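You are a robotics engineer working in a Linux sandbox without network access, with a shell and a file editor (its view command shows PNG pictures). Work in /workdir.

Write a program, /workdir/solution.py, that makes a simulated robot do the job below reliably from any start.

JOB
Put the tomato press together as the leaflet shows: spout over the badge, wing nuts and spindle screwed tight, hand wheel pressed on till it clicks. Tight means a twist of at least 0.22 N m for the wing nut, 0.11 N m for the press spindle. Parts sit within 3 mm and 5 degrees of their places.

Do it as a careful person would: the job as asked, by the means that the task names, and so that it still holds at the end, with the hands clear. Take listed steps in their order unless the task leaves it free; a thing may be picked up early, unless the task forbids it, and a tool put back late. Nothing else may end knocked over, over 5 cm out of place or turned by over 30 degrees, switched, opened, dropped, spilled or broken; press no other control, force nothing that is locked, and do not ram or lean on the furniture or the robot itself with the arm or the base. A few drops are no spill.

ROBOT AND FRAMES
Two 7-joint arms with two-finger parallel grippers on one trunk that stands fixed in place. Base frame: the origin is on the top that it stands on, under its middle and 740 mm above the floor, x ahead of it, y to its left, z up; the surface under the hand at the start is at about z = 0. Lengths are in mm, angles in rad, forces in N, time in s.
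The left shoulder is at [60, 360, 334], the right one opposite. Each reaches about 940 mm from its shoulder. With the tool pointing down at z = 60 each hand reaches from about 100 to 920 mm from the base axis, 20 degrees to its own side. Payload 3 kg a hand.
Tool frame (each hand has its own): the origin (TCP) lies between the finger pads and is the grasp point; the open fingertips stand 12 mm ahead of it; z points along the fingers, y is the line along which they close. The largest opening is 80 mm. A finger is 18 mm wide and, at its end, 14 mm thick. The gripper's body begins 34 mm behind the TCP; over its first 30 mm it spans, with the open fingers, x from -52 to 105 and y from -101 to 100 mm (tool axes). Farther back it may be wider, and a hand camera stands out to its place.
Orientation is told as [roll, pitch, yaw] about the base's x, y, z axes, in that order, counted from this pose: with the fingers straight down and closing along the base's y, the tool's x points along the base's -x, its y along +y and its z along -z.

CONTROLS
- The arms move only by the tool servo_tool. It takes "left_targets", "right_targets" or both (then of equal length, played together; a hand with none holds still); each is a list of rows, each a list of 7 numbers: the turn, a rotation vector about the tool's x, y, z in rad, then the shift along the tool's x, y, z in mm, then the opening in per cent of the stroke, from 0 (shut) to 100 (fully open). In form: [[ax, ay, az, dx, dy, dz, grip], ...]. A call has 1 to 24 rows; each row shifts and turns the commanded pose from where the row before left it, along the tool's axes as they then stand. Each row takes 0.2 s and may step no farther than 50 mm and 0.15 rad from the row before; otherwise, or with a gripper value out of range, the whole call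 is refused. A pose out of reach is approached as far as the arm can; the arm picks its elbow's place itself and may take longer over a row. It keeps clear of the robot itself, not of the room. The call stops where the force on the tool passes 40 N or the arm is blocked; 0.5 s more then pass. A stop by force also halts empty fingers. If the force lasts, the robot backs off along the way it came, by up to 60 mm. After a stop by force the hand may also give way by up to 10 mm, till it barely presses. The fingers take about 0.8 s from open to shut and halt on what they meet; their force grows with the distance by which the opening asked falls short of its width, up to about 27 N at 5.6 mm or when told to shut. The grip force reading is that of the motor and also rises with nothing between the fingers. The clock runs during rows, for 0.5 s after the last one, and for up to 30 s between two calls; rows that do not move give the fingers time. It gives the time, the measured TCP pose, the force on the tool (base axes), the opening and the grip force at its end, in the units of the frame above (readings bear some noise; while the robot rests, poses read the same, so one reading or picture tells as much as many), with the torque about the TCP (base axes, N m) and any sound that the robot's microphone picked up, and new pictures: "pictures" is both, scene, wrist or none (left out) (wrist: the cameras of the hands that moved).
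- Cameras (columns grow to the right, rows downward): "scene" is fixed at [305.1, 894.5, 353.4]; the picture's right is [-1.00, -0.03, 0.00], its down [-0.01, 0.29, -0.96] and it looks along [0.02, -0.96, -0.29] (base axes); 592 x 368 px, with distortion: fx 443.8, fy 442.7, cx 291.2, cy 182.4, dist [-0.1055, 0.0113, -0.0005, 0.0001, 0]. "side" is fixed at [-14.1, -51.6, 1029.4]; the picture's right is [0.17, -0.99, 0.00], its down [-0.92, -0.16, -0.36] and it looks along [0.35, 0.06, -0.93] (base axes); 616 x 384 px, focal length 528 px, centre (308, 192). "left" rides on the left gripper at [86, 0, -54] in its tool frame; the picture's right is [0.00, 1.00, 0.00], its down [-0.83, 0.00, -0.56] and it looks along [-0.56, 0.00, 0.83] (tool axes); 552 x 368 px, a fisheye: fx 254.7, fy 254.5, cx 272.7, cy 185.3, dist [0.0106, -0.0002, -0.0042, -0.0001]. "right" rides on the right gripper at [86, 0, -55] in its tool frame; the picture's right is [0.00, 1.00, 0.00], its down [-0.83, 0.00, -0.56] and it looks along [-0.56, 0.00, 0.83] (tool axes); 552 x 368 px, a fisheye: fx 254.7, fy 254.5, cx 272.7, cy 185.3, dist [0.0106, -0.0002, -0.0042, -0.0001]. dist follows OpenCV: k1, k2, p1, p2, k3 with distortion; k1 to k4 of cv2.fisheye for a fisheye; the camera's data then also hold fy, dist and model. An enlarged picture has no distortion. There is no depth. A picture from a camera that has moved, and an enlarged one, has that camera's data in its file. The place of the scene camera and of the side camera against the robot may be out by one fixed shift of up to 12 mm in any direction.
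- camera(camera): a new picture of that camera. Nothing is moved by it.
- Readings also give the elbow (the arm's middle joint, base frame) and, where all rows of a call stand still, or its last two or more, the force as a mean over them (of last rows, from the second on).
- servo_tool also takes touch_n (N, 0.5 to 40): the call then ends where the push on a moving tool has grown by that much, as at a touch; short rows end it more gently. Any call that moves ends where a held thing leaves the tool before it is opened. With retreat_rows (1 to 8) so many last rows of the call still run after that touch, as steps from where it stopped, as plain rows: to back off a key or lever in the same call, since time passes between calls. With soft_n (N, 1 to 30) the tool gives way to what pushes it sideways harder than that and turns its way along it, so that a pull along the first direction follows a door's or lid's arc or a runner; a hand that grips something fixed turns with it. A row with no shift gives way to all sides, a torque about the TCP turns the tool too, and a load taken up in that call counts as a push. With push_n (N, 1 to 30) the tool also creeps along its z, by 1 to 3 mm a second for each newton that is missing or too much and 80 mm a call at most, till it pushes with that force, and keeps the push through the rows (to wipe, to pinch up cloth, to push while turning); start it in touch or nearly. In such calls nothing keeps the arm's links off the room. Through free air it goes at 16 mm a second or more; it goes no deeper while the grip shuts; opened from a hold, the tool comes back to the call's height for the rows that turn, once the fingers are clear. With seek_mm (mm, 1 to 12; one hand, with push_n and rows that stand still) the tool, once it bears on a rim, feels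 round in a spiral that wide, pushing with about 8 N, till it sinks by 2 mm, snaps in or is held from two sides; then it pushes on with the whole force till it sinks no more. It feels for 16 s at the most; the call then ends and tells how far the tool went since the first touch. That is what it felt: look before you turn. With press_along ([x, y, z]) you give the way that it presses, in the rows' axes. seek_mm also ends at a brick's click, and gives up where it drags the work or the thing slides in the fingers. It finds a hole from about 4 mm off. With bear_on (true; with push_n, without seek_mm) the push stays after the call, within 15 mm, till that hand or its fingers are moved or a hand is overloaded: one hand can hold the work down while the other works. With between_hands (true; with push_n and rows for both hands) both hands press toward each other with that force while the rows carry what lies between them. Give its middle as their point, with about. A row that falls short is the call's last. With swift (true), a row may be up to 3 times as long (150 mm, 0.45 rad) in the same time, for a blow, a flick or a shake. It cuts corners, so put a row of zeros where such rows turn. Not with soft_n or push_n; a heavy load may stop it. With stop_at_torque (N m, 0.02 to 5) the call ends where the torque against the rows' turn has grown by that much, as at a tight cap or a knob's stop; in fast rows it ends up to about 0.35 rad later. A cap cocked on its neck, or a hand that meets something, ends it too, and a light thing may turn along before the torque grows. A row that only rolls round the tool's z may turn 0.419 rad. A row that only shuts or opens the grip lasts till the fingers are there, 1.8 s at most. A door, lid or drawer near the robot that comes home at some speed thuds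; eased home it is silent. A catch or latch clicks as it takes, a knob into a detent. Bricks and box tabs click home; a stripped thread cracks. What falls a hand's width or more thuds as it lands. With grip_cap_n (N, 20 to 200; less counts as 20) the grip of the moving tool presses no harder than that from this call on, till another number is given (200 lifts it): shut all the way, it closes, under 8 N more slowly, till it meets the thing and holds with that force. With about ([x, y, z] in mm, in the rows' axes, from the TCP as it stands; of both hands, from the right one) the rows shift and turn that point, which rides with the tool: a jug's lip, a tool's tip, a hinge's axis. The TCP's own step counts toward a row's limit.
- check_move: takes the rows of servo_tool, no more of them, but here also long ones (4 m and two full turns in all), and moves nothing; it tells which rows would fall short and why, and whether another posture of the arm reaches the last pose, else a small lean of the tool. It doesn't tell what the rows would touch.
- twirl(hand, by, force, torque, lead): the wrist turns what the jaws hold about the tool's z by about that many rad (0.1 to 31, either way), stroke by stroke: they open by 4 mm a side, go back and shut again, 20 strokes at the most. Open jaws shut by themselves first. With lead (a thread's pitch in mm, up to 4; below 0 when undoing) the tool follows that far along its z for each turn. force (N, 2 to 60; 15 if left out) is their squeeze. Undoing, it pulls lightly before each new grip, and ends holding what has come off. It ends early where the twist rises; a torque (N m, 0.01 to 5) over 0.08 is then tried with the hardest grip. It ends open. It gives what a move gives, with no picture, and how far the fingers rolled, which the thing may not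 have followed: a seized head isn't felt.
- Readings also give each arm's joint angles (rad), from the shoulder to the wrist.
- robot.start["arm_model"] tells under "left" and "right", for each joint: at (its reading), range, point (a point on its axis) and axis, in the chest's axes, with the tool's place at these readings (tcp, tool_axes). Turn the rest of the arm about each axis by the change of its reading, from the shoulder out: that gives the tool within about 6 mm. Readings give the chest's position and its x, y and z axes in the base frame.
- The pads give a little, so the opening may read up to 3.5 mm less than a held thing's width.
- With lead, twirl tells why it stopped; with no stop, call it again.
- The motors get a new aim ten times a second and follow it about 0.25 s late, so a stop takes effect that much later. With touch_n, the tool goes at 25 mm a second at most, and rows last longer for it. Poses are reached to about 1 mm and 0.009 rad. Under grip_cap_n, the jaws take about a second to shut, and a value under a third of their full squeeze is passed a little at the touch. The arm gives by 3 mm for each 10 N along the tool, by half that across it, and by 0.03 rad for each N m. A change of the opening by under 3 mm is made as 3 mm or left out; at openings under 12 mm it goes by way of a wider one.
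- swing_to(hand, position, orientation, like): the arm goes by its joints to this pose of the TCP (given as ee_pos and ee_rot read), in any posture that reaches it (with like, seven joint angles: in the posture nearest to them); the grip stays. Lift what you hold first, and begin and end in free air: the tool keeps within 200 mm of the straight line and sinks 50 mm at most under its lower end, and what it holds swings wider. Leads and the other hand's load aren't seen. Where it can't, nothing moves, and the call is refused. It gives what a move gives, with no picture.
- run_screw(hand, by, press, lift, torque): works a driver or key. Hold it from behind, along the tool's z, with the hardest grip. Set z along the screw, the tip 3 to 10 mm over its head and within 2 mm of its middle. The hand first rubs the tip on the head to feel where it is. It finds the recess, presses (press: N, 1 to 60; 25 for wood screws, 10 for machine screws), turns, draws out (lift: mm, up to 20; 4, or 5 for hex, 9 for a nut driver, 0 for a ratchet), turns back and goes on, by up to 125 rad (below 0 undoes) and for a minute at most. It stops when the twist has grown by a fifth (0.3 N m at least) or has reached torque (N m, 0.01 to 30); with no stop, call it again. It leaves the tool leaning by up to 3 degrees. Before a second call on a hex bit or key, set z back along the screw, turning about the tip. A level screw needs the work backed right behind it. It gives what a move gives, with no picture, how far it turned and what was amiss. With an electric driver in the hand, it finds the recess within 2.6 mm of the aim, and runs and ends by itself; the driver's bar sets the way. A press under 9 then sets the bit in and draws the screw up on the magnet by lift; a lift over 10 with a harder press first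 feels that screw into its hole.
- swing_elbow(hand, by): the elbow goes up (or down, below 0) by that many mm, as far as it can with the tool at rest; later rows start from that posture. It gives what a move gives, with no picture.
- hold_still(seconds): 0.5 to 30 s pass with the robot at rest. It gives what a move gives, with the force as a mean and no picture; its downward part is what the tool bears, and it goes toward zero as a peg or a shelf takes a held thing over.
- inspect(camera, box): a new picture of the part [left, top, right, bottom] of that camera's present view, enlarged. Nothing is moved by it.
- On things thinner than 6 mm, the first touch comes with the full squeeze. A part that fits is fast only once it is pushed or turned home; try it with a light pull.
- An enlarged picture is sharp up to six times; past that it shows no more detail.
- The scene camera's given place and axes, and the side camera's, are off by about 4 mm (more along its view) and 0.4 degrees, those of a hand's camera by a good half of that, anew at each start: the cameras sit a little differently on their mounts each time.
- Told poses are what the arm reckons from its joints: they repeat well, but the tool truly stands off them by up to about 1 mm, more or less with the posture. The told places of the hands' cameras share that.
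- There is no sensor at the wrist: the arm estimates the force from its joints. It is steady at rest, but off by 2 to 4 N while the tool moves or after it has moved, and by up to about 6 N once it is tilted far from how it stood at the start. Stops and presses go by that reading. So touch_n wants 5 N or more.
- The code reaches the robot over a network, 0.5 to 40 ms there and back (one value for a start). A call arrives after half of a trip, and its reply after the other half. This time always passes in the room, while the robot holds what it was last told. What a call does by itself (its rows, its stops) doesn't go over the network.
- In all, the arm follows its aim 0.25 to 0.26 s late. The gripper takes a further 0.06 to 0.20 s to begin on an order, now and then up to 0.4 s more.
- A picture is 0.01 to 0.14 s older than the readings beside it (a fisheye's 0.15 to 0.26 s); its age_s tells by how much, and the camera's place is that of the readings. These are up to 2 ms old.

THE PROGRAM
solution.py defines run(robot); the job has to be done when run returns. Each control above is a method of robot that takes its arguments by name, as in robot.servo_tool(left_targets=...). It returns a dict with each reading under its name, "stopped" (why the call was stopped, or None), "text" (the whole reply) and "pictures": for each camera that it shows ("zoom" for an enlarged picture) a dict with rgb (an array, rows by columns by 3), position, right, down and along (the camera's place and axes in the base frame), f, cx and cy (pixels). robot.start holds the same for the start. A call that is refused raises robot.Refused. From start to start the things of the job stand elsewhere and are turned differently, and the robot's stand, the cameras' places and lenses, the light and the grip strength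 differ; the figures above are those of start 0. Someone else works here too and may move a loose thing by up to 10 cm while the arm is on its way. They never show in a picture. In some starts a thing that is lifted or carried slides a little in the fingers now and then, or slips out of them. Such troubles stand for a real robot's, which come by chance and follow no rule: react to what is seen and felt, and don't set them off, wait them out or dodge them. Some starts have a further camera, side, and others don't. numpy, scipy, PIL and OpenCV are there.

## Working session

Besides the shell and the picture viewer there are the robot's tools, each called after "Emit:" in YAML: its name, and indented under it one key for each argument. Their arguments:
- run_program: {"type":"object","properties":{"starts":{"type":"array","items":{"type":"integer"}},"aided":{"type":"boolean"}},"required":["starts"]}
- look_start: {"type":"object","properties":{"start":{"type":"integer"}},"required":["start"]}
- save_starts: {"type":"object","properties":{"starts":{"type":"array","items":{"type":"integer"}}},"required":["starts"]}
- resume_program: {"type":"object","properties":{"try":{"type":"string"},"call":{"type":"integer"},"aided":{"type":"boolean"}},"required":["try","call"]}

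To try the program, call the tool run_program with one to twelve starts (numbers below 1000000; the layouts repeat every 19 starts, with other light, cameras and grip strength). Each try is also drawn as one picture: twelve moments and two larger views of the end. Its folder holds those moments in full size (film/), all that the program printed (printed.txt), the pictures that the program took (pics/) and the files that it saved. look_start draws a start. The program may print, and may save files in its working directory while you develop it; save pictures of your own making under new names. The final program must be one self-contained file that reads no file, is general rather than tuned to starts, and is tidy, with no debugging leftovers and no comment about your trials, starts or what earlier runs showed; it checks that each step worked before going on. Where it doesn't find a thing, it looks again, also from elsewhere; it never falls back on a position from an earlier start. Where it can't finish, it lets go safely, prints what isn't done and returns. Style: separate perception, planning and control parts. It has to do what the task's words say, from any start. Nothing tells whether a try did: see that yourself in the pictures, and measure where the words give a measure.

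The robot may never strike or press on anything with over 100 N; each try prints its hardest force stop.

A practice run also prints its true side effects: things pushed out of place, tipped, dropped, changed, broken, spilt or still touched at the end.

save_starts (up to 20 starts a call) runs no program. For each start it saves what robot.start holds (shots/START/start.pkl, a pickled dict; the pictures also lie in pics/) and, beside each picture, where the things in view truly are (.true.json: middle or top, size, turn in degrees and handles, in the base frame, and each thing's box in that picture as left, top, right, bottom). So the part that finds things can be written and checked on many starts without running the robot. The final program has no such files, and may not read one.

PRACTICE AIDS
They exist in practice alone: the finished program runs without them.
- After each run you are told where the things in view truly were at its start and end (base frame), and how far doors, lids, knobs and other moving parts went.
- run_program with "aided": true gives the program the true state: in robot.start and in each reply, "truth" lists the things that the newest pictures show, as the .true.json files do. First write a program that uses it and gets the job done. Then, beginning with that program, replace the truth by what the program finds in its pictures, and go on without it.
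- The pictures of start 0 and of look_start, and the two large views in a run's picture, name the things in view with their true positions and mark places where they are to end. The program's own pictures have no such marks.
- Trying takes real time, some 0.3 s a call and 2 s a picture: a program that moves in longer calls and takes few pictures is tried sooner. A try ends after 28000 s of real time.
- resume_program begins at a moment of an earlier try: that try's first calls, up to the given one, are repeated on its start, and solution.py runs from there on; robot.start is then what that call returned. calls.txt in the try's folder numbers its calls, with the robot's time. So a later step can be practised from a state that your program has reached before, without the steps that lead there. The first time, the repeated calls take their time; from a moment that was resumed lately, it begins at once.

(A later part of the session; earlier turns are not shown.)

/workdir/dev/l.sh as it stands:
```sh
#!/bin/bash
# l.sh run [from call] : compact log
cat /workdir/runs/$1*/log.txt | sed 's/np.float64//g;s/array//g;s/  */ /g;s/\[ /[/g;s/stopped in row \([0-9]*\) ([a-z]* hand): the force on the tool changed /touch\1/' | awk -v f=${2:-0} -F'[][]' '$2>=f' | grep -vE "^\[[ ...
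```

```bash
cd /workdir && cat src/e_zgrasps.py
```

```text
# ======================================================================================
# Planning II: grips, and the moves that bring a part to its place
# ======================================================================================

PAD_MIDDLE = 3.4
SHUT_IN = 50.0    # nearer than this to the crossbar's outline, a hand hardly gets down to the table


class Grasp(NamedTuple):
    pose: np.ndarray     # of the tool, in the part's frame
    width: float
    cost: float = 0.0

    @property
    def straight(self):
        """Whether the hand is in line with the part."""
        return self.pose[2, 2] < -0.997 and np.linalg.norm(self.pose[:2, 3]) < 4.0


def pinches(point, width, leans, spins=(0.0,), depths=(PAD_MIDDLE, 6.0, 8.0), cost=0.0):
    """Grips across a point of a part. The depth is how far ahead of the TCP that point lies."""
    return [Grasp(shift(*point) @ rot_z(spin) @ rot_y(lean) @ TOOL_DOWN @ shift(z=-depth), width,
                  cost + 0.6 * abs(lean) + 0.25 * (depth - depths[0]))
            for lean in np.radians(leans) for spin in spins for depth in depths]


SLIGHT_LEANS = (0, -15, 15, -30, 30, 45)
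ALL_LEANS = (0, *[sign * lean for lean in (15, 30, 40, 50, 62, 75, 90, 110, 130) for sign in (1, -1)])
QUARTER = math.pi / 2
GRASPS = {
    "basin": pinches((0, 0, 9), 10, (0, -15, 15), np.radians(range(30, 151, 20)), (8.5,))
    + pinches((0, 0, 9), 10, (0,), np.radians(range(-180, 1, 30)), (8.5,), cost=2.5),
    "disc": pinches((0, 0, 18), 23.6, SLIGHT_LEANS),
    "drum": pinches((0, 46.6, 57), 3.0, (0, -15, 15, 30), (0.0, math.pi), (PAD_MIDDLE,)),
    "plate": pinches((0, 0, 46), 23.6, SLIGHT_LEANS + (-45, 60, -60, 75, 90), depths=(PAD_MIDDLE,)),
    "button": pinches((0, 0, 8), 24, ALL_LEANS, depths=(6.0, 8.0)),
    "sleeve": pinches((0, 0, 104), 20, (0,), depths=(PAD_MIDDLE,))
    + pinches((0, 0, 97), 20, ALL_LEANS[1:15], depths=(PAD_MIDDLE, 6.0), cost=0.5),
    "crossbar": pinches((0, 0, 9), 32, SLIGHT_LEANS[:5], depths=(5.0, 7.0))
    + pinches((28, 0, 9), 32, SLIGHT_LEANS[:5], (0.0, math.pi), (5.0, 7.0), cost=2.0)
    + pinches((0, 0, 21), 27.8, (0,), (QUARTER,), (9.9,), cost=4.0),
    "washer": pinches((0, 0, 1.5), 22, (0, -15, 15), depths=(8.0, 9.5, 11.3)),
    "nut": pinches((0, 0, 15), 41.5, ALL_LEANS + (150, -150, 180), (QUARTER,), (PAD_MIDDLE, 6.0, 8.0, 9.2))
    + [Grasp(shift(z=7) @ rot_x(QUARTER) @ g.pose, 14.5, g.cost)
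       for g in pinches((0, 0, 0), 14.5, (0,), (0.0, math.pi), (6.0,), cost=3.0)],
    "spindle": pinches((0, 0, 46), 23.6, ALL_LEANS)
    + pinches((0, 0, 22), 12.5, (-90, 90), depths=(PAD_MIDDLE,), cost=3.0),
    "wheel": pinches((0, 0, 20), 56, SLIGHT_LEANS + (-45,), depths=(PAD_MIDDLE, 6.0)),
}
# With the fingers on both sides of its hub, a wing nut is turned by its wings as with a spanner.
WING_FORK = pinches((0, 0, 12.6), 18.5, (0,), depths=(PAD_MIDDLE,))
FORK_LAG = 0.65    # how far the wings then trail behind the hand


def pad_contacts(points, spots):
    """Where the pads meet a part's points (tool axes) if the TCP is at each of the spots (x, z):
    the y of both pads, how far inside its pad the worse contact lies, and how skew the two contacts are."""
    x, z = points[:, 0] - spots[:, :1], points[:, 2] - spots[:, 1:]
    inside = np.minimum(8.8 - np.abs(x), np.minimum(11.2 - z, z + 5.3))
    swept, recess = (np.abs(x) < 10.5) & (z < 13), np.maximum(0, -0.5 * (z + 6))
    ends, margins, spans = [], [], []
    for side in (-1, 1):
        reach = np.where(swept, side * points[:, 1] - recess, -1e3)
        touching = reach > reach.max(1, keepdims=True) - 0.3
        ends.append(side * reach.max(1))
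        margins.append(np.where(touching & swept, inside, -9).max(1))
        spans.append([[np.where(touching, sign * v, -1e3).max(1) for v in (x, z)] for sign in (-1, 1)])
    apart = np.maximum(0, -np.minimum(np.add(spans[0][0], spans[1][1]), np.add(spans[0][1], spans[1][0])))
    return *ends, np.minimum(*margins), np.hypot(*apart) / np.maximum(ends[1] - ends[0], 1.0)


def closing_frames(body, swerves):
    """Frames whose y axes are the lines worth closing along: the part's own axes, and those made level."""
    frames = []
    for (x, y, z), swerve in itertools.product(body.pose[:3, :3].T, swerves):
        if abs(z) < 0.6:
            across = shift(*body.middle[:2]) @ rot_z(math.atan2(y, x) - QUARTER + swerve)
            frames += [across @ rot_x(roll) for roll in spaced(0.0, math.asin(z), 0.12)[:3] if roll == 0 or abs(roll) > 0.04]
    return frames


def improvised_grasps(body, space, swerves, pitches):
    """Grips on a part as it happens to lie, for which the hand has room."""
    reach, grasps = body.shape.reach, []
    points = body.surface(1.2 if reach < 30 else 2.5).astype(np.float32)
    tips = finger_points(0.02, 3.0)
    tips = tips[tips[:, 2] > FINGER_TIP - 1]
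    for ground, pitch in itertools.product(closing_frames(body, swerves), np.radians(pitches)):
        frame, across = ground @ rot_y(pitch) @ TOOL_DOWN, min(reach / 2, 40.0)
        levels = apply(inverse(ground), points)[:, 2]
        levels = spaced(max(levels.min() + 9, levels.max() - 22), max(levels.max() + 6, levels.min() + 18), 0.7)
        spots = apply(inverse(frame) @ ground, [(u + 5 * math.sin(pitch), 0, level)
                                                for u in np.linspace(-across, across, 11) for level in levels])
        local = apply(inverse(frame), points).astype(np.float32)
        first, second, margin, skew = pad_contacts(local, spots[:, ::2].astype(np.float32))
        spots[:, 1], widths = (first + second) / 2, second - first
        off_middle = np.linalg.norm((apply(frame, spots + (0, 0, PAD_MIDDLE)) - body.middle)[:, :2], axis=1)
        costs = 1.0 + 0.6 * abs(pitch) + 0.9 * np.maximum(0, 4.5 - margin) + 6 * skew + 0.06 * off_middle
        valid = np.flatnonzero((margin > 1.0) & (skew < 0.3) & (widths > 2.5) & (widths < FULL_GAP - 8))
        for play in (-0.5, 3.5):
            spread = np.sign(tips[:, 1:2]) * (0, 1, 0) * (widths[valid, None, None] / 2 + play)
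            ends = apply(frame, spots[valid, None] + tips + spread)
            valid = valid[(ends[..., 2] > space.heights.height(ends, 1.5) + 0.8).all(1)]
        valid = valid[np.argsort(costs[valid])]
        for spin in (0, math.pi):
            tools = np.tile(frame @ rot_z(spin), (len(valid), 1, 1))
            tools[:, :3, 3] = apply(frame, spots[valid])
            fitting = ((spots[valid[k]], k) for k in np.flatnonzero(space.body_free(tools, 1.5)))
            grasps += [Grasp(inverse(body.pose) @ tools[k], widths[valid[k]], costs[valid[k]])
                       for _, k in itertools.islice(spread_out(fitting, 3.0), 2)]
    return grasps


class Place(NamedTuple):
    """Somewhere for a part to be: all the poses that will do."""

    poses: list
    entry: float = 0.0
    drop: float = 0.0
    support: Body = None
    straight: bool = False     # whether the hand must be in line with the part
    cost: float = 0.0
    foot: np.ndarray = None    # where the part comes to stand, if it is set down leaning

    def at_rest(self, pose):
        return pose if self.foot is None else placed(upright(pose), self.foot)


class Hold(NamedTuple):
    """A hand on a part."""

    part: np.ndarray
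    grasp: Grasp
    opening: float
    rise: float
    cost: float
    joints: np.ndarray = None
    hover: np.ndarray = None

    @property
    def tool(self):
        return moved(self.part @ self.grasp.pose, self.rise * UP)


class Move(NamedTuple):
    side: str
    pick: Hold
    put: Hold
    place: Place

    @property
    def cost(self):
        return self.pick.cost + self.put.cost + self.pick.grasp.cost + self.place.cost


def hand_points(gap, load=None, grasp=None):
    """Points on the hand, and on a shape that it holds, in the tool's frame."""
    points = [HAND.surface(12.0), finger_points(gap, 8.0)]
    if load is not None:
        points.append(apply(inverse(grasp), load.surface(9.0)))
    return np.concatenate(points)


def clears_part(shape, hold):
    """Whether the open hand can come straight down to its hold without touching the part."""
    points = np.concatenate([finger_points(hold.opening, 3.0), PALM])
    lifted = apply(hold.grasp.pose, points) + np.array([-1.2, 2, 5, 9, 14, 22, 34])[:, None, None] * hold.part[2, :3]
    return not shape.contains(lifted, -1.5).any()


class MovePlanner:
    """Finds the first of the moves that take one part to its goal."""

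    def __init__(self, body, spaces, grasps=None):
        self.body, self.spaces, self.grasps = body, spaces, grasps or GRASPS[body.kind]
        self.start = self._place_at(body.pose)
        self._fitting, self._reached = {}, {}

    def improvise(self, pose, thorough=False):
        """Also consider the grips that suit the part only as it lies at this pose."""
        if thorough or tilt_of(pose) > 0.05:
            options = ((0.0, -0.14, 0.14, -0.27, 0.27), range(-55, 56, 5)) if thorough else ((0.0,), range(-45, 46, 15))
            known = np.array([grasp.pose for grasp in self.grasps])
            self.grasps = self.grasps + [
                grasp for grasp in improvised_grasps(Body(self.body.kind, pose), self.spaces["left"], *options)
                if np.abs((known - grasp.pose) * (20, 20, 20, 1)).max((1, 2)).min() > 0.5]

    def start_in_hand(self, side, grasp):
        """Plan from the part being held already."""
        self.start, self.grasps = Place([]), self.grasps + [grasp]
        hold, key = Hold(self.body.pose, grasp, grasp.width, 0.0, 0.0), (id(self.start), len(self.grasps) - 1)
        self._fitting[key] = self.start, [hold]
        self._reached.update({(s, *key): hold if s == side else None for s in SIDES})

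    def _fitting_holds(self, place, index):
        """The holds with one grasp for which the hand has room."""
        key = id(place), index
        if key not in self._fitting:
            grasp, space, holds = self.grasps[index], self.spaces["left"], {}
            tools = np.reshape(place.poses, (-1, 4, 4)) @ grasp.pose
            for rise, play in itertools.product(sorted({0.0, place.drop / 2, place.drop}), (6.0, 3.5)):
                opening = min(max(grasp.width + 2 * play, 13.0), FULL_GAP)
                todo = np.array([k for k, tool in enumerate(tools) if k not in holds and tool[2, 2] < 0.2], int)
                poses = shift(z=rise) @ tools[todo]
                fits = space.hand_free(poses, opening, 1.5)
                fits[fits] = space.fingers_free(poses[fits], grasp.width - 1, 0.0)
                roomy = space.hand_free(poses[fits], opening, 4.5)
                for k, easy in zip(todo[fits], roomy):
                    cost = 0.2 * rise + 0.2 * (6 - play) + (0.0 if easy else 1.0) + 0.5 * (1 + tools[k, 2, 2])
                    cost += 4.0 * abs(tools[k, 2, 1])
                    holds[k] = Hold(place.poses[k], grasp, opening, rise, cost)
            self._fitting[key] = place, sorted(holds.values(), key=lambda hold: hold.cost)
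        return self._fitting[key][1]

    def _best_hold(self, side, place, index):
        key = side, id(place), index
        if key not in self._reached:
            space, holds = self.spaces[side], self._fitting_holds(place, index)
            joints, strain = space.best_postures([hold.tool for hold in holds], wrist_room=place.straight)
            ranked = [hold._replace(joints=q, cost=hold.cost + s) for hold, q, s in zip(holds, joints, strain) if s < np.inf]
            ranked.sort(key=lambda hold: hold.cost)
            checked = (self._with_hover(space, hold, place) for hold in ranked[:8])
            self._reached[key] = next((hold for hold in checked if hold), None)
        return self._reached[key]

    def _with_hover(self, space, hold, place):
        for opening in (hold.opening, hold.opening + 10):
            hold = hold._replace(opening=min(opening, FULL_GAP))
            if clears_part(self.body.shape, hold) and space.hand_free([hold.tool], hold.opening, 1.5)[0]:
                points = hand_points(hold.opening, self.body.shape, hold.grasp.pose)
                hover = space.rise_clear(hold.joints, points, max(place.entry + 20, 45))
                return None if hover is None else hold._replace(hover=hover)
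        return None

    def carry(self, start, end):
        """The cheapest single move between two places, or None."""
        bounds = []
        for index, grasp in enumerate(self.grasps):
            if (grasp.straight or not end.straight) and self._fitting_holds(start, index) \
                    and self._fitting_holds(end, index):
                least = sum(self._fitting_holds(place, index)[0].cost for place in (start, end))
                bounds.append((least + grasp.cost + end.cost, index))
        best = None
        for bound, index in sorted(bounds):
            if best and best.cost < bound + 1.5:
                break
            for side in self.spaces:
                pick = self._best_hold(side, start, index)
                put = pick and self._best_hold(side, end, index)
                if put and (not best or Move(side, pick, put, end).cost < best.cost):
                    best = Move(side, pick, put, end)
        return best

    def _place_at(self, pose):
        return Place(look_alikes(self.body.kind, pose))

    def _by_way_of(self, start, stands, goal):
        best = None
        for stand in stands:
            if best and best.cost < stand.cost + 6:
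                break
            move = self.carry(start, stand)
            if move and (not best or move.cost < best.cost) and self.carry(self._place_at(stand.at_rest(move.put.part)), goal):
                best = move
        return best

    def first_move(self, goal, stands, spots):
        """Straight to the goal; else to a stand where the part is gripped anew; else to an open spot."""
        move = self.carry(self.start, goal) or self._by_way_of(self.start, stands(), goal)
        if move:
            return move
        for spot in spots():
            move = self.carry(self.start, spot)
            if move:
                self.improvise(move.put.part)
                there = self._place_at(move.put.part)
                if self.carry(there, goal) or self._by_way_of(there, stands(), goal):
                    return move
        return None

    def any_move(self, places):
        return next(filter(None, (self.carry(self.start, place) for place in places)), None)

    def hold_from_above(self):
        """The side, and its hold, with which to turn or press the part where it is; or None."""
        place = Place(look_alikes(self.body.kind, self.body.upright_pose), straight=True)
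        index = next(k for k, grasp in enumerate(self.grasps) if grasp.straight)
        holds = [(side, self._best_hold(side, place, index)) for side in self.spaces]
        return min((found for found in holds if found[1]), key=lambda found: found[1].cost, default=None)


def plan_move(body, goal, scene, spaces, holder=None):
    """The next move that takes a part toward its goal or, without a goal, to an open spot; or None.
    holder: the side and the grasp, if it is held already."""
    planner, heights = MovePlanner(body, spaces), spaces["left"].heights
    stands = functools.lru_cache(None)(lambda: stands_for(body, scene, heights))
    spots = functools.lru_cache(None)(lambda: spots_for(body, scene, heights))

    def search():
        return planner.first_move(goal, stands, spots) if goal else planner.any_move(spots())

    if holder:
        planner.start_in_hand(*holder)
        return search() or planner.any_move(spots())
    planner.improvise(body.pose)
    move = search() if body.moves < 4 else None
    if move or not body.examined and goal:
        return move
    planner.improvise(body.pose, thorough=True)
    return search()


def all_yaws(pose):
    return [shift(*pose[:3, 3]) @ rot_z(a) @ placed(pose, (0, 0, 0)) for a in circle_of(24)]


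def seat_of(fit, scene):
    return upright(scene.part(fit.mate).pose) @ shift(*fit.seat)


def goal_of(fit, scene):
    """Where a part is to be brought; screwing or pressing it home comes after that."""
    pose = moved(seat_of(fit, scene), fit.stand_off * UP)
    support = scene.part(fit.guide or fit.mate)
    if fit.guide:
        pose = placed(pose, [*support.pose[:2, 3], pose[2, 3]])
    poses = look_alikes(fit.kind, pose) if fit.kind in ("basin", "crossbar") else all_yaws(shift(*pose[:3, 3]))
    return Place(poses, fit.entry - fit.stand_off, fit.drop, support, straight=fit.stand_off > 0)


def height_over_seat(body, fit, scene):
    """How far a part is above its seat, if it is in line with it and turned the right way; else infinity.
    A part that is driven home is loose at first, and cannot be out of line once it has gone in."""
    offset = inverse(seat_of(fit, scene)) @ body.upright_pose
    height = offset[2, 3]
    aside, tilt = 2.2 if fit.guide else 2.6, 0.075
    if fit.stand_off:
        aside, tilt = (3.5, 0.15) if height > fit.stand_off - 2 else (5.0, 0.25)
    turned = fit.kind == "basin" and abs(yaw_of(offset)) > 0.07
    if turned or np.linalg.norm(offset[:2, 3]) > aside or tilt_of(body.pose) > tilt or height < -3.0:
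        return math.inf
    return height


def ground_points(scene, near):
    """Points on the boards and on the table, clear of the press: the nearest first, but those by the robot late."""
    across = [board.pose[1, 3] for board in scene.boards] or [0.0]
    points = grid_over([(170, min(across) - 90), (530, max(across) + 90)], 45.0)
    points = points[~scene.built[0].covers(points, -SHUT_IN - 15)]
    cramped = sum(np.maximum(0, 270 - np.linalg.norm(np.abs(points[:, :2]) - by, axis=1)) for by in (SHOULDER, MAST))
    points = points[np.argsort(np.linalg.norm(points - near, axis=1) + 3 * cramped)]
    return points + scene.ground(points + BOARD_TOP * UP)[:, None] * UP


def has_room(shape, pose, scene, heights, margin):
    """Whether a part at this pose has level, empty ground under and around it."""
    points = apply(pose, shape.surface(9.0))
    level = points[:, 2].min()
    return heights.height(points, margin).max() < level + 2 and \
        scene.ground(points * (1, 1, 0) + BOARD_TOP * UP, 8.0).min() > level - 3


def spread_out(places, apart):
    """Those of the (point, anything) pairs that are not close to an earlier one."""
    kept = []
    for point, value in places:
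        if all(np.linalg.norm(point - other) > apart for other in kept):
            kept.append(point)
            yield point, value


def stands_for(body, scene, heights):
    """Where a part may be stood upright, to be gripped anew from above. A nut also rights itself from a lean."""
    if body.kind in ("spindle", "sleeve"):
        tubes = [board for board in scene.boards if (body.kind, board.kind) == ("spindle", "peg board")]
        return [Place(all_yaws(shift(*apply(board.pose @ TUBE, (0, 0, 10)))), 32.0, 6.0, board) for board in tubes]
    options = ((point, [pose for pose in all_yaws(shift(*point)) if has_room(body.shape, pose, scene, heights, 14.0)])
               for point in ground_points(scene, body.middle))
    stands = []
    for point, poses in spread_out((option for option in options if option[1]), 80.0):
        groups = [[pose] for pose in poses[::2]] if body.kind == "basin" else [poses]
        for group, lean in itertools.product(groups, (0.0, 0.22, 0.44) if body.kind == "nut" else (0.0,)):
            edge = shift(y=body.shape.high[1])
            tips = [rot_z(roll) @ inverse(edge) @ rot_x(lean) @ edge @ rot_z(-roll)
                    for roll in ((0.0, -NUT_ROLL, NUT_ROLL) if lean else (0.0,))]
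            cost = 3.0 + np.linalg.norm(point - body.middle) / 300 + lean
            stands.append(Place([pose @ tip for pose in group for tip in tips], cost=cost, foot=point))
    return stands


def spots_for(body, scene, heights):
    """Where a part may be laid down with room around it: as it lies now, or on its side if it may be stood up from there."""
    rolls = (-NUT_ROLL, NUT_ROLL) if body.kind == "nut" else (0,) if body.kind == "button" and body.pose[2, 2] < -0.5 else ()
    lies = [rot_x(QUARTER) @ rot_z(roll) for roll in rolls] + [body.pose]

    def poses_at(point):
        for lie, yaw in itertools.product(lies, circle_of(4)):
            pose = rot_z(yaw - yaw_of(lie @ rot_y(-QUARTER))) @ lie
            pose = moved(pose, point - apply(pose, body.shape.middle))
            pose = moved(pose, (point[2] - apply(pose, body.shape.surface(3.0))[:, 2].min()) * UP)
            if has_room(body.shape, pose, scene, heights, 27.0):
                yield pose

    options = ((point, list(poses_at(point))) for point in ground_points(scene, (360, 0.7 * body.middle[1], 0)))
    spread = spread_out((option for option in options if option[1]), 80.0)
    return [Place([pose], drop=6.0) for _, poses in itertools.islice(spread, 7) for pose in poses]
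```

```bash
cd /workdir && sed -n 92,140p src/g_skills.py; cat dev/t.sh; W=150 dev/l.sh 039_start50 1576 | grep -v TRUTH | head -40
```

```text
    def working_arm(self):
        return min(self.arms.values(), key=self.is_parked)

    def take_turn(self, side):
        """The arm of that side, with the other one out of its way."""
        self.park(self.other(self.arms[side]))
        return self.arms[side]


# ======================================================================================
# Control III: going to look
# ======================================================================================

class Observer:
    """Takes the pictures that tell where things are, and keeps the scene up to date."""

    # The lines across the table along which each hand looks, at first and when something is missing.
    LANES = [{"left": 290, "right": -220}, {"left": 120, "right": -380}, {"left": 440, "right": -50}]
    TABLE_FRAMES = (((-180, -165), (45, 60)), ((-45, -165), (180, 60)))
    ROOM_FRAMES = (((-180, -170), (180, 70)),)
    STEPS_ASIDE = [(0, 0, 0)] + [(reach * math.cos(a), reach * math.sin(a), lift)
                                 for a in circle_of(12) for reach in (45, 80) for lift in (0, 30, 70)]

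    def __init__(self, rig):
        self.rig, self.scene = rig, rig.scene

    def _look_from(self, arm, eye, aim, frames):
        joints = self.rig.spaces(arm)[0].lookout(eye, aim, arm.joints, arm.points())
        if joints is None:
            return []
        self.rig.travel(arm, joints)
        arm.rest()
        return [arm.zoom(*frame) for frame in frames]

    def _sweep(self, side, y):
        """Pictures of a strip of the table from three places, and one of the room behind it."""
        arm = self.rig.take_turn(side)
        if not arm.load:
            arm.set_opening(FULL_GAP)
        views = [view for eye in ((450, y, 420), (210, y + 110, 420), (210, y - 110, 420))
                 for view in self._look_from(arm, eye, (325, y, 0), self.TABLE_FRAMES)]
        wide = [] if self.scene.others else self._look_from(arm, (230, y - 60, 450), (600, y - 170, 50), self.ROOM_FRAMES)
        if views and not arm.wood.any():
            arm.wood[:] = wood_chroma(views)
        return views, wide

    def survey(self, wanted):
        """Look over the whole table, and from more places until the press and the wanted kinds of part are found."""
        views, wide_views = [], []
#!/bin/bash
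# t.sh run_start [from] [to]: main events
W=${W:-190} /workdir/dev/l.sh $1 ${2:-0} | awk -v t=${3:-99999} -F'[][]' '$2<=t' | grep -E "=====|TROUBLE|refused|replan|REPLY|swing off|twirl|tighten|push|pull" | sed 's/\.00\b//g;s/\.000\b//g;s/\(\.[0-9][0-9]\)[0-9]*/\1/g'
[1576] TROUBLE the nut slipped out of the fingers
[1605] spindle [((0.56), ([381.00, -92.00, 17.00]), 89), ((0.3), ([226.00, 517.00, 9.00]), 78)]
[1605] ===== nut left [230.12 -22.14 152.34] 0.256 41.500 0.488 [230.49 -22.61 154.60] 0.000 53.500 53.500 0.000
[1615] press [233.25 57.96 -0.00] 1.540 moved [1.19 -1.41 -0.00] 0.549
[1615] examine nut [230.14 -23.35 156.79] 0.000 moved [0.02 -1.21 4.45] 0.780
[1616] settle 0 [0.14 0.15 -0.36] 0.005
[1617] down False [0.26 0.05 -0.74] [1.90 -1.30 0.60]
[1618] shut 40.700 [-3.20 4.60 1.60]
[1620] REPLY ['stops so far: 2, the hardest at 40 N']
[1620] TROUBLE the left hand did not get where it was sent (stopped in row 2 (left hand): the force on the tool passed its limit at 40 N (the readings
[1621] TROUBLE the nut slipped out of the fingers
[1651] ===== nut left [228.97 -23.44 152.34] 0.256 41.500 0.486 [229.17 -23.58 154.60] 0.000 53.500 53.500 0.000
[1662] press [232.06 57.50 -0.00] 1.541 moved [0.85 -0.89 -0.00] 0.614
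[1662] examine nut [228.92 -24.61 156.67] 0.000 moved [-0.05 -1.17 4.33] 0.781
[1663] settle 0 [0.02 -0.01 -0.26] 0.009
[1664] down False [-0.72 0.41 -0.84] [1.90 -0.20 1.70]
[1665] shut 40.700 [-1.60 -0.10 2.80]
[1667] REPLY ['stops so far: 3, the hardest at 40 N']
[1667] TROUBLE the left hand did not get where it was sent (stopped in row 3 (left hand): the force on the tool passed its limit at 40 N (the readings
[1668] TROUBLE the nut slipped out of the fingers
[1697] spindle [((0.58), ([381.00, -92.00, 18.00]), 89), ((0.39), ([391.00, -108.00, 20.00]), 72)]
[1697] ===== nut left [229.71 -24.80 152.34] 0.256 41.500 0.544 [229.89 -24.84 154.60] 0.000 53.500 53.500 0.000
[1709] press [232.24 56.05 -0.00] 1.548 moved [1.21 -1.11 -0.00] 0.598
[1709] examine nut [229.69 -25.94 156.68] 0.000 moved [-0.02 -1.13 4.34] 0.770
[1710] settle 0 [-0.01 -0.04 -0.86] 0.008
[1711] down False [0.11 0.44 -0.44] [1.60 -1.20 0.20]
[1712] shut 40.700 [-0.80 -0.50 1.40]
[1714] TROUBLE the nut slipped out of the fingers
[1745] spindle [((0.57), ([381.00, -92.00, 18.00]), 89), ((0.31), ([226.00, 517.00, 9.00]), 78)]
[1745] ===== nut left [230.16 -25.30 152.34] 0.256 41.500 0.544 [230.40 -25.43 154.60] 0.000 53.500 53.500 0.000
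[1756] press [232.56 54.51 -0.00] 1.551 moved [1.31 -2.05 -0.00] 0.529
[1756] examine nut [230.40 -26.17 157.06] 0.000 moved [0.24 -0.87 4.72] 0.774
[1757] settle 0 [-0.20 -0.37 -0.16] 0.006
[1758] down False [0.10 -0.13 -1.04] [1.30 -2.50 0.80]
[1759] shut 40.700 [-5.00 2.30 2.10]
[1761] TROUBLE the left hand did not get where it was sent (stopped in row 3 (left hand): the held thing left the tool; the commanded pose is now the 
[1762] TROUBLE the nut slipped out of the fingers
[1791] spindle [((0.58), ([381.00, -92.00, 18.00]), 90), ((0.31), ([226.00, 517.00, 8.00]), 78)]
[1791] ===== nut left [230.90 -26.79 152.34] 0.256 41.500 0.525 [231.04 -26.85 154.60] 0.000 53.500 53.500 0.000
[1802] press [232.68 53.04 -0.00] 1.555 moved [1.19 -2.10 -0.00] 0.530
```

```bash
cd /workdir && cat src/d_vision.py src/e_ascene.py
```

```text
# ======================================================================================
# Perception I: pictures, and fitting a part's edges to them
# ======================================================================================

def camera_pose(picture):
    axes = np.column_stack([picture["right"], picture["down"], picture["along"]])
    pose = shift(*picture["position"])
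    pose[:3, :3] = Rotation.from_matrix(axes).as_matrix()
    return pose


def look_up(image, pixels):
    """Bilinear samples of an image; zero outside it."""
    flat = pixels.reshape(-1, 2).astype(np.float32)
    padded = np.pad(flat, ((0, -len(flat) % 512 + 512), (0, 0))).reshape(-1, 512, 2)
    values = cv2.remap(image, padded, None, cv2.INTER_LINEAR)
    return values.reshape(-1, *image.shape[2:])[:len(flat)].reshape(*pixels.shape[:-1], *image.shape[2:])


class View:
    """A picture without distortion, with its camera and the things known to block its sight."""

    def __init__(self, rgb, pose, focal, centre, blockers=()):
        self.rgb, self.pose, self.focal, self.centre = rgb, pose, focal, np.array(centre, float)
        self.blockers = list(blockers)
        self.size = np.array(rgb.shape[1::-1])
        smooth = cv2.GaussianBlur(rgb.astype(np.float32), (0, 0), 1.0)
        gx, gy = (cv2.Sobel(smooth, cv2.CV_32F, *order, scale=1 / 8) for order in ((1, 0), (0, 1)))
        tensor = np.stack([(gx * gx).mean(2), (gx * gy).mean(2), (gy * gy).mean(2)], -1)
        grain = np.percentile(np.sqrt(tensor[::3, ::3, 0] + tensor[::3, ::3, 2]), 40)
        brightness = cv2.GaussianBlur(smooth.mean(2), (0, 0), 4.0)
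        self.tensor = tensor / ((0.012 * brightness + 1.5 * grain + 0.05) ** 2)[..., None]
        self.chroma = -np.diff(np.log(smooth + 4), axis=2)    # red against green, green against blue
        self.wood = np.zeros(2)                               # the chroma of the table in this camera

    @property
    def eye(self):
        return self.pose[:3, 3]

    def project(self, points):
        local = (points - self.eye) @ self.pose[:3, :3]
        return local[..., :2] / np.maximum(local[..., 2:], 1.0) * self.focal + self.centre

    def rays(self, pixels):
        flat = (np.asarray(pixels, float) - self.centre) / self.focal
        return unit(np.concatenate([flat, np.ones_like(flat[..., :1])], -1) @ self.pose[:3, :3].T)

    def shows(self, points, border=3):
        pixels = self.project(points)
        return ((pixels > border) & (pixels < self.size - 1 - border)).all(-1)

    def pixel_size(self, point):
        return np.linalg.norm(point - self.eye) / self.focal

    def edge_strength(self, pixels, direction):
        """0 to 1: how clearly an edge runs through each pixel in the given direction."""
        return directed_strength(look_up(self.tensor, pixels), direction[..., 0], direction[..., 1])

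    def layers(self):
        """The strength of edges in eight directions."""
        return [(255 * directed_strength(self.tensor, math.cos(a), math.sin(a)) ** 2).astype(np.uint8)
                for a in circle_of(8) / 2]

    def edge_maps(self, tolerance):
        """For each direction: how much an edge within the tolerance (in pixels) stands out against
        edges of other directions. Also gives the scale of the maps."""
        block, width = max(1, int(tolerance / 1.5)), 2 * int(round(0.8 * tolerance)) + 1
        grown = [cv2.dilate(layer, np.ones((width, width), np.uint8))[::block, ::block] for layer in self.layers]
        maps = np.array([cv2.GaussianBlur(g.astype(np.float32), (0, 0), 0.6 * tolerance / block) for g in grown])
        return (maps - 0.8 * maps.mean(0)) / 255, 1 / block

    def tint(self, name, points):
        """0 to 1: how clearly the picture has the named colour where the points show."""
        red, yellow = np.moveaxis(look_up(self.chroma, self.project(points)) - self.wood, -1, 0)
        excess = {"red": red - 0.12, "brass": yellow - 0.13 - np.abs(red + 0.03), "grey": np.minimum(-0.1 - red, -yellow)}
        return np.clip(excess[name] / 0.1, 0, 1)


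def directed_strength(tensor, c, s):
    xx, xy, yy = np.moveaxis(tensor, -1, 0)
    along = np.maximum(xx * c * c + 2 * xy * c * s + yy * s * s, 0)
    excess = np.maximum(np.sqrt(np.maximum(xx + yy - along, 0)) - 1.5 * np.sqrt(along), 0)
    return excess / (excess + 1.0)


def hidden_by(shape, pose, points, eye):
    """Which points the shape at this pose hides from the eye."""
    to_local = inverse(pose)
    points, eye = apply(to_local, points), apply(to_local, eye)
    directions = unit(eye - points)
    with np.errstate(divide="ignore", invalid="ignore"):
        bounds = (np.stack([shape.low - 0.5, shape.high + 0.5])[:, None] - points) / directions
    first = np.maximum(bounds.min(0).max(1), 0.8)
    last = np.minimum(bounds.max(0).min(1), np.linalg.norm(eye - points, axis=1))
    hidden = last > first
    if hidden.any():
        count = int(np.clip((last - first)[hidden].max() / 1.5, 6, 70))
        depths = first[hidden, None] + (last - first)[hidden, None] * np.linspace(0, 1, count) ** 1.4
        samples = points[hidden, None] + depths[..., None] * directions[hidden, None]
        hidden[hidden] = shape.contains(samples, 0.15).any(1)
    return hidden


def visible_edges(shape, pose, view, others=()):
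    """Points and tangents, in the shape's frame, of the edges that the view should show."""
    field = view.pixel_size(apply(pose, shape.middle)) * view.size[0]
    step = float(np.clip(min(shape.reach / 16, field / 70), 1.0, 6.0))
    points, tangents = shape.edges(apply(inverse(pose), view.eye), step)
    world = apply(pose, points)
    seen = view.shows(world)
    seen &= np.abs((unit(world - view.eye) * (tangents @ pose[:3, :3].T)).sum(1)) < 0.95
    for blocker, place in [(shape, pose), *view.blockers, *others]:
        seen[seen] = ~hidden_by(blocker, place, world[seen], view.eye)
    return points[seen], tangents[seen]


def match_edges(view, points, tangents, spread):
    """For each edge point: the normal across the line of sight, how far off the picture's edge
    lies along it (mm), and how sure that is."""
    normals = unit(np.cross(tangents, points - view.eye))
    pixel = view.pixel_size(points.mean(0))
    spread = max(spread, 1.2 * pixel)
    step = max(0.7 * pixel, spread / 8)
    offsets = np.arange(-int(2.5 * spread / step) - 1, int(2.5 * spread / step) + 2) * step
    direction = unit(view.project(points + 0.2 * tangents) - view.project(points))
    profile = view.edge_strength(view.project(points[:, None] + offsets[:, None] * normals[:, None]),
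                                 direction[:, None])
    before, here, after = profile[:, :-2], profile[:, 1:-1], profile[:, 2:]
    peak = offsets[1:-1] + step * np.clip((after - before) / np.maximum(4 * here - 2 * before - 2 * after, 1e-6), -0.5, 0.5)
    weight = ((here > before) & (here >= after)) * here ** 3 * np.exp(-0.5 * (peak / spread) ** 2)
    total = weight.sum(1)
    return normals, (weight * peak).sum(1) / (total + 1e-9), total / (total + 0.08)


def edge_equations(view, pose, edges, spread, pivot):
    """Normal equations for a small turn about the pivot and a shift that align the edges."""
    if len(edges[0]) < 4:
        return np.zeros((6, 6)), np.zeros(6)
    points = apply(pose, edges[0])
    normals, offsets, weights = match_edges(view, points, edges[1] @ pose[:3, :3].T, spread)
    rows = np.c_[np.cross(points - pivot, normals), normals]
    weights = weights / (0.3 * spread + view.pixel_size(pivot)) ** 2 / 4
    return (rows.T * weights) @ rows, (rows.T * weights) @ offsets


def discount_size(matrix, vector, sight, doubt):
    """The equations if, by its size in the picture, a thing's distance is known only within the doubt."""
    along = np.r_[0.0, 0.0, 0.0, unit(sight)]
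    column = matrix @ along
    gain = column / (along @ column + 1 / doubt ** 2)
    return matrix - np.outer(gain, column), vector - gain * (along @ vector)


def nudged(pose, twist, pivot):
    return shift(*(pivot + twist[3:])) @ turn(twist[:3]) @ shift(*-pivot) @ pose


FREE = (0.5, 0.5, 0.5, 30.0, 30.0, 30.0)
LEVEL = (1e-4, 1e-4, 0.5, 30.0, 30.0, 30.0)


def fit_pose(shape, pose, views, spreads=(3.0, 1.5, 0.7, 0.35), doubt=FREE, others=(), about=None):
    """The pose near the given one at which the shape's edges lie on those of the pictures.
    doubt: how far the pose may be off, as turns and shifts (base axes) of a point of the shape;
    or their covariance."""
    prior, total = np.linalg.inv(doubt if np.ndim(doubt) == 2 else np.diag(np.square(doubt))), np.zeros(6)
    size_doubt = 0.45 / np.median(shape.high - shape.low)
    for spread in spreads:
        edges = [visible_edges(shape, pose, view, others) for view in views]
        for _ in range(5):
            pivot = apply(pose, shape.middle if about is None else about)
            matrix, vector = prior.copy(), -prior @ total
            for view, seen in zip(views, edges):
                sight = apply(pose, shape.middle) - view.eye
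                a, b = discount_size(*edge_equations(view, pose, seen, spread, pivot), sight,
                                     size_doubt * np.linalg.norm(sight))
                matrix, vector = matrix + a, vector + b
            twist = 1.3 * np.linalg.solve(matrix, vector)
            pose, total = nudged(pose, twist, pivot), total + twist
            if np.linalg.norm(twist[3:]) + shape.reach * np.linalg.norm(twist[:3]) < 0.04 * spread:
                break
    return pose


def confirmed_edges(shape, pose, views, others=(), tolerance=0.5):
    """0 to 1 for each of the shape's visible edge points: how well the pictures confirm it."""
    values = [np.zeros(0)]
    for view in views:
        points, tangents = visible_edges(shape, pose, view, others)
        if len(points) >= 4:
            values.append(match_edges(view, apply(pose, points), tangents @ pose[:3, :3].T, tolerance)[2])
    return np.concatenate(values)


def edge_support(shape, pose, views, others=(), tolerance=0.5):
    """0 to 1: the share of the shape's visible edges that the pictures confirm."""
    values = confirmed_edges(shape, pose, views, others, tolerance)
    return float(values.sum() / (len(values) + 4))


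NARROWING = (3.0, 1.5, 0.7, 0.35)


def best_fit(shape, pose, views, doubt, others=(), about=None, widest=3.0):
    """Like fit_pose, but a wide search is believed only where it does better than a narrow one.
    Also gives the share of the edges that the pictures confirm."""
    best = pose, -1.0
    for first in reversed(range(NARROWING.index(widest), len(NARROWING) - 1)):
        found = fit_pose(shape, pose, views, NARROWING[first:], doubt, others, about)
        support = edge_support(shape, found, views, others, 0.3)
        best = (found, support) if support > best[1] + 0.005 else best
    return best


def held_pose(shape, taken, last, view, downs):
    """The pose of a held part in the tool's frame, from a picture in that frame, and how well it fits.
    Since it was taken, or last seen, it may have swung between the pads or slid where it has been down."""
    about = apply(inverse(taken), (0, 0, 4))
    slides = np.c_[np.zeros((len(downs), 3)), np.multiply(downs, (1, 0, 1))]
    doubt = np.diag(np.square((0.012, 0.04, 0.012, 0.35, 0.3, 0.35))) + 4.0 * slides.T @ slides / len(slides)
    best = best_fit(shape, taken, [view], doubt, about=about)
    other = best if last is taken else best_fit(shape, last, [view], doubt, about=about)
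    best = other if other[1] > best[1] + 0.03 else best
    if best[1] < 0.6:
        starts = [shift(*far * slides.mean(0)[3:]) @ shift(x, 0, 4) @ rot_y(pitch) @ shift(z=-4) @ taken
                  for far, x, pitch in itertools.product((0, 4, 8), (-3, 0, 3), (-0.3, 0, 0.3))]
        poses = [fit_pose(shape, start, [view], doubt=(0.04, 0.2, 0.03, 2.0, 0.4, 2.0), about=about) for start in starts]
        other = max(((pose, edge_support(shape, pose, [view], (), 0.3)) for pose in poses), key=lambda fit: fit[1])
        best = other if other[1] > best[1] + 0.07 else best
    return best


# Straight edges of a finger pad, in the finger's frame.
PAD_EDGES = np.array([
    [(8.8, 2.5, -5.3), (8.8, 8.5, -5.3)], [(-8.8, 2.0, -5.3), (-8.8, 8.5, -5.3)],
    [(8.8, 9.39, -4.3), (8.8, 9.39, 7.0)], [(6.8, 8.24, -5.3), (-7.8, 8.24, -5.3)],
    [(7.1, 2.0, 11.18), (7.1, 9.0, 11.18)], [(-8.8, 0.0, -4.8), (-8.8, 0.0, -0.3)]])


def pad_edges(gap, side):
    points = np.linspace(PAD_EDGES[:, 0], PAD_EDGES[:, 1], 8, axis=1).reshape(-1, 3) + [0, gap / 2, 0]
    tangents = np.repeat(unit(PAD_EDGES[:, 1] - PAD_EDGES[:, 0]), 8, axis=0)
    return points * [1, side, 1], tangents * [1, side, 1]


def true_mount(shots):
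    """Where the camera sits on the hand, from pictures of the pads: (view in the tool frame, pad edges).
    Returns the correction to the told camera pose, and how well the pads fit."""
    told = shots[0][0].pose
    grid = np.stack(np.meshgrid(spaced(-7.5, 7.5, 0.3), spaced(-7.5, 7.5, 0.3), spaced(-12, 12, 1.0)), -1).reshape(-1, 3)
    offsets, score = grid @ told[:3, :3].T, 0.0
    for view, (points, tangents) in shots:
        direction = unit(view.project(points + tangents) - view.project(points))[::2]
        score = score + view.edge_strength(view.project(points[::2] + offsets[:, None]), direction).sum(1)
    pads, total = shift(*offsets[np.argmax(score)]), np.zeros(6)
    prior = np.diag([1 / 0.002 ** 2] * 3 + [0.0] * 3)
    for spread in np.repeat((0.4, 0.25, 0.15, 0.1), 6):
        matrix, vector = prior + 0.01 * np.eye(6), -prior @ total
        for view, edges in shots:
            a, b = edge_equations(view, pads, edges, spread, np.zeros(3))
            matrix, vector = matrix + 4 * a, vector + 4 * b
        twist = np.linalg.solve(matrix, vector)
        pads, total = nudged(pads, twist, np.zeros(3)), total + twist
    support = np.mean([match_edges(view, apply(pads, p), t, 0.1)[2].mean() for view, (p, t) in shots])
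    return inverse(told) @ inverse(pads) @ told, support


class Scene:
    """What is known about the table."""

    def __init__(self):
        self.loose, self.built, self.boards, self.others = [], [], [], []
        self.walls = (690.0, -530.0)

    def bodies(self, without=()):
        return [b for b in self.loose + self.built + self.boards + self.others if b not in without]

    def blockers(self, without=()):
        return [(b.shape, b.pose) for b in self.loose + self.built if b not in without]

    def part(self, kind):
        return next(b for b in self.built if b.kind == kind)

    def build(self, body):
        """From now on the body is a part of the press."""
        self.loose.remove(body)
        body.seat = inverse(self.built[0].pose) @ body.pose
        self.built.append(body)

    def press_shape(self):
        return joined((body.shape, body.seat) for body in self.built)

    def shift_press(self, change):
        for body in self.built:
            body.pose = change @ body.pose

    def flats(self):
        """The level tops on which things may lie: (body, height of its top)."""
        tops = {"base": BASE_TOP, "crossbar": 16.0, "drying board": BOARD_TOP, "peg board": BOARD_TOP}
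        return [(b, b.pose[2, 3] + tops[b.kind]) for b in self.boards + self.built if b.kind in tops]

    def ground(self, points, inset=0.0):
        """The height of the top that lies under each point."""
        heights = np.zeros(len(points))
        for body, top in self.flats():
            heights[body.covers(points, inset) & (points[:, 2] > top - 20)] = top
        for peg in self.pegs(WASHER_PEGS):
            heights[np.linalg.norm(points[:, :2] - peg[:2, 3], axis=1) < 7 - inset / 2] = WASHER_PEG_TOP
        return heights

    def clearance(self, body):
        """How far a body is above what it lies on."""
        points = body.surface(3.0)
        return (points[:, 2] - self.ground(points, 2.5)).min()

    def set_down(self, body):
        """Take out a small error in the height at which a loose body was seen."""
        clearance = self.clearance(body)
        if abs(clearance) < 6:
            body.pose = moved(body.pose, -clearance * UP)

    def resting_places(self, places):
        """Those of the places at which a thing could lie, each at the height of what it would lie on."""
        keep = (places[:, 0] < self.walls[0]) & (places[:, 1] > self.walls[1])
        places = places[keep]
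        found = [places + self.ground(places + 20 * UP)[:, None] * UP]
        found += [places[body.covers(places)] + top * UP for body, top in self.flats() if top > 50]
        for peg in self.pegs(WASHER_PEGS):
            found.append(places[np.linalg.norm(places[:, :2] - peg[:2, 3], axis=1) < 12] + WASHER_PEG_TOP * UP)
        return np.concatenate(found)

    def pegs(self, frames):
        return [board.pose @ frame for board in self.boards if board.kind == "peg board" for frame in frames]
```

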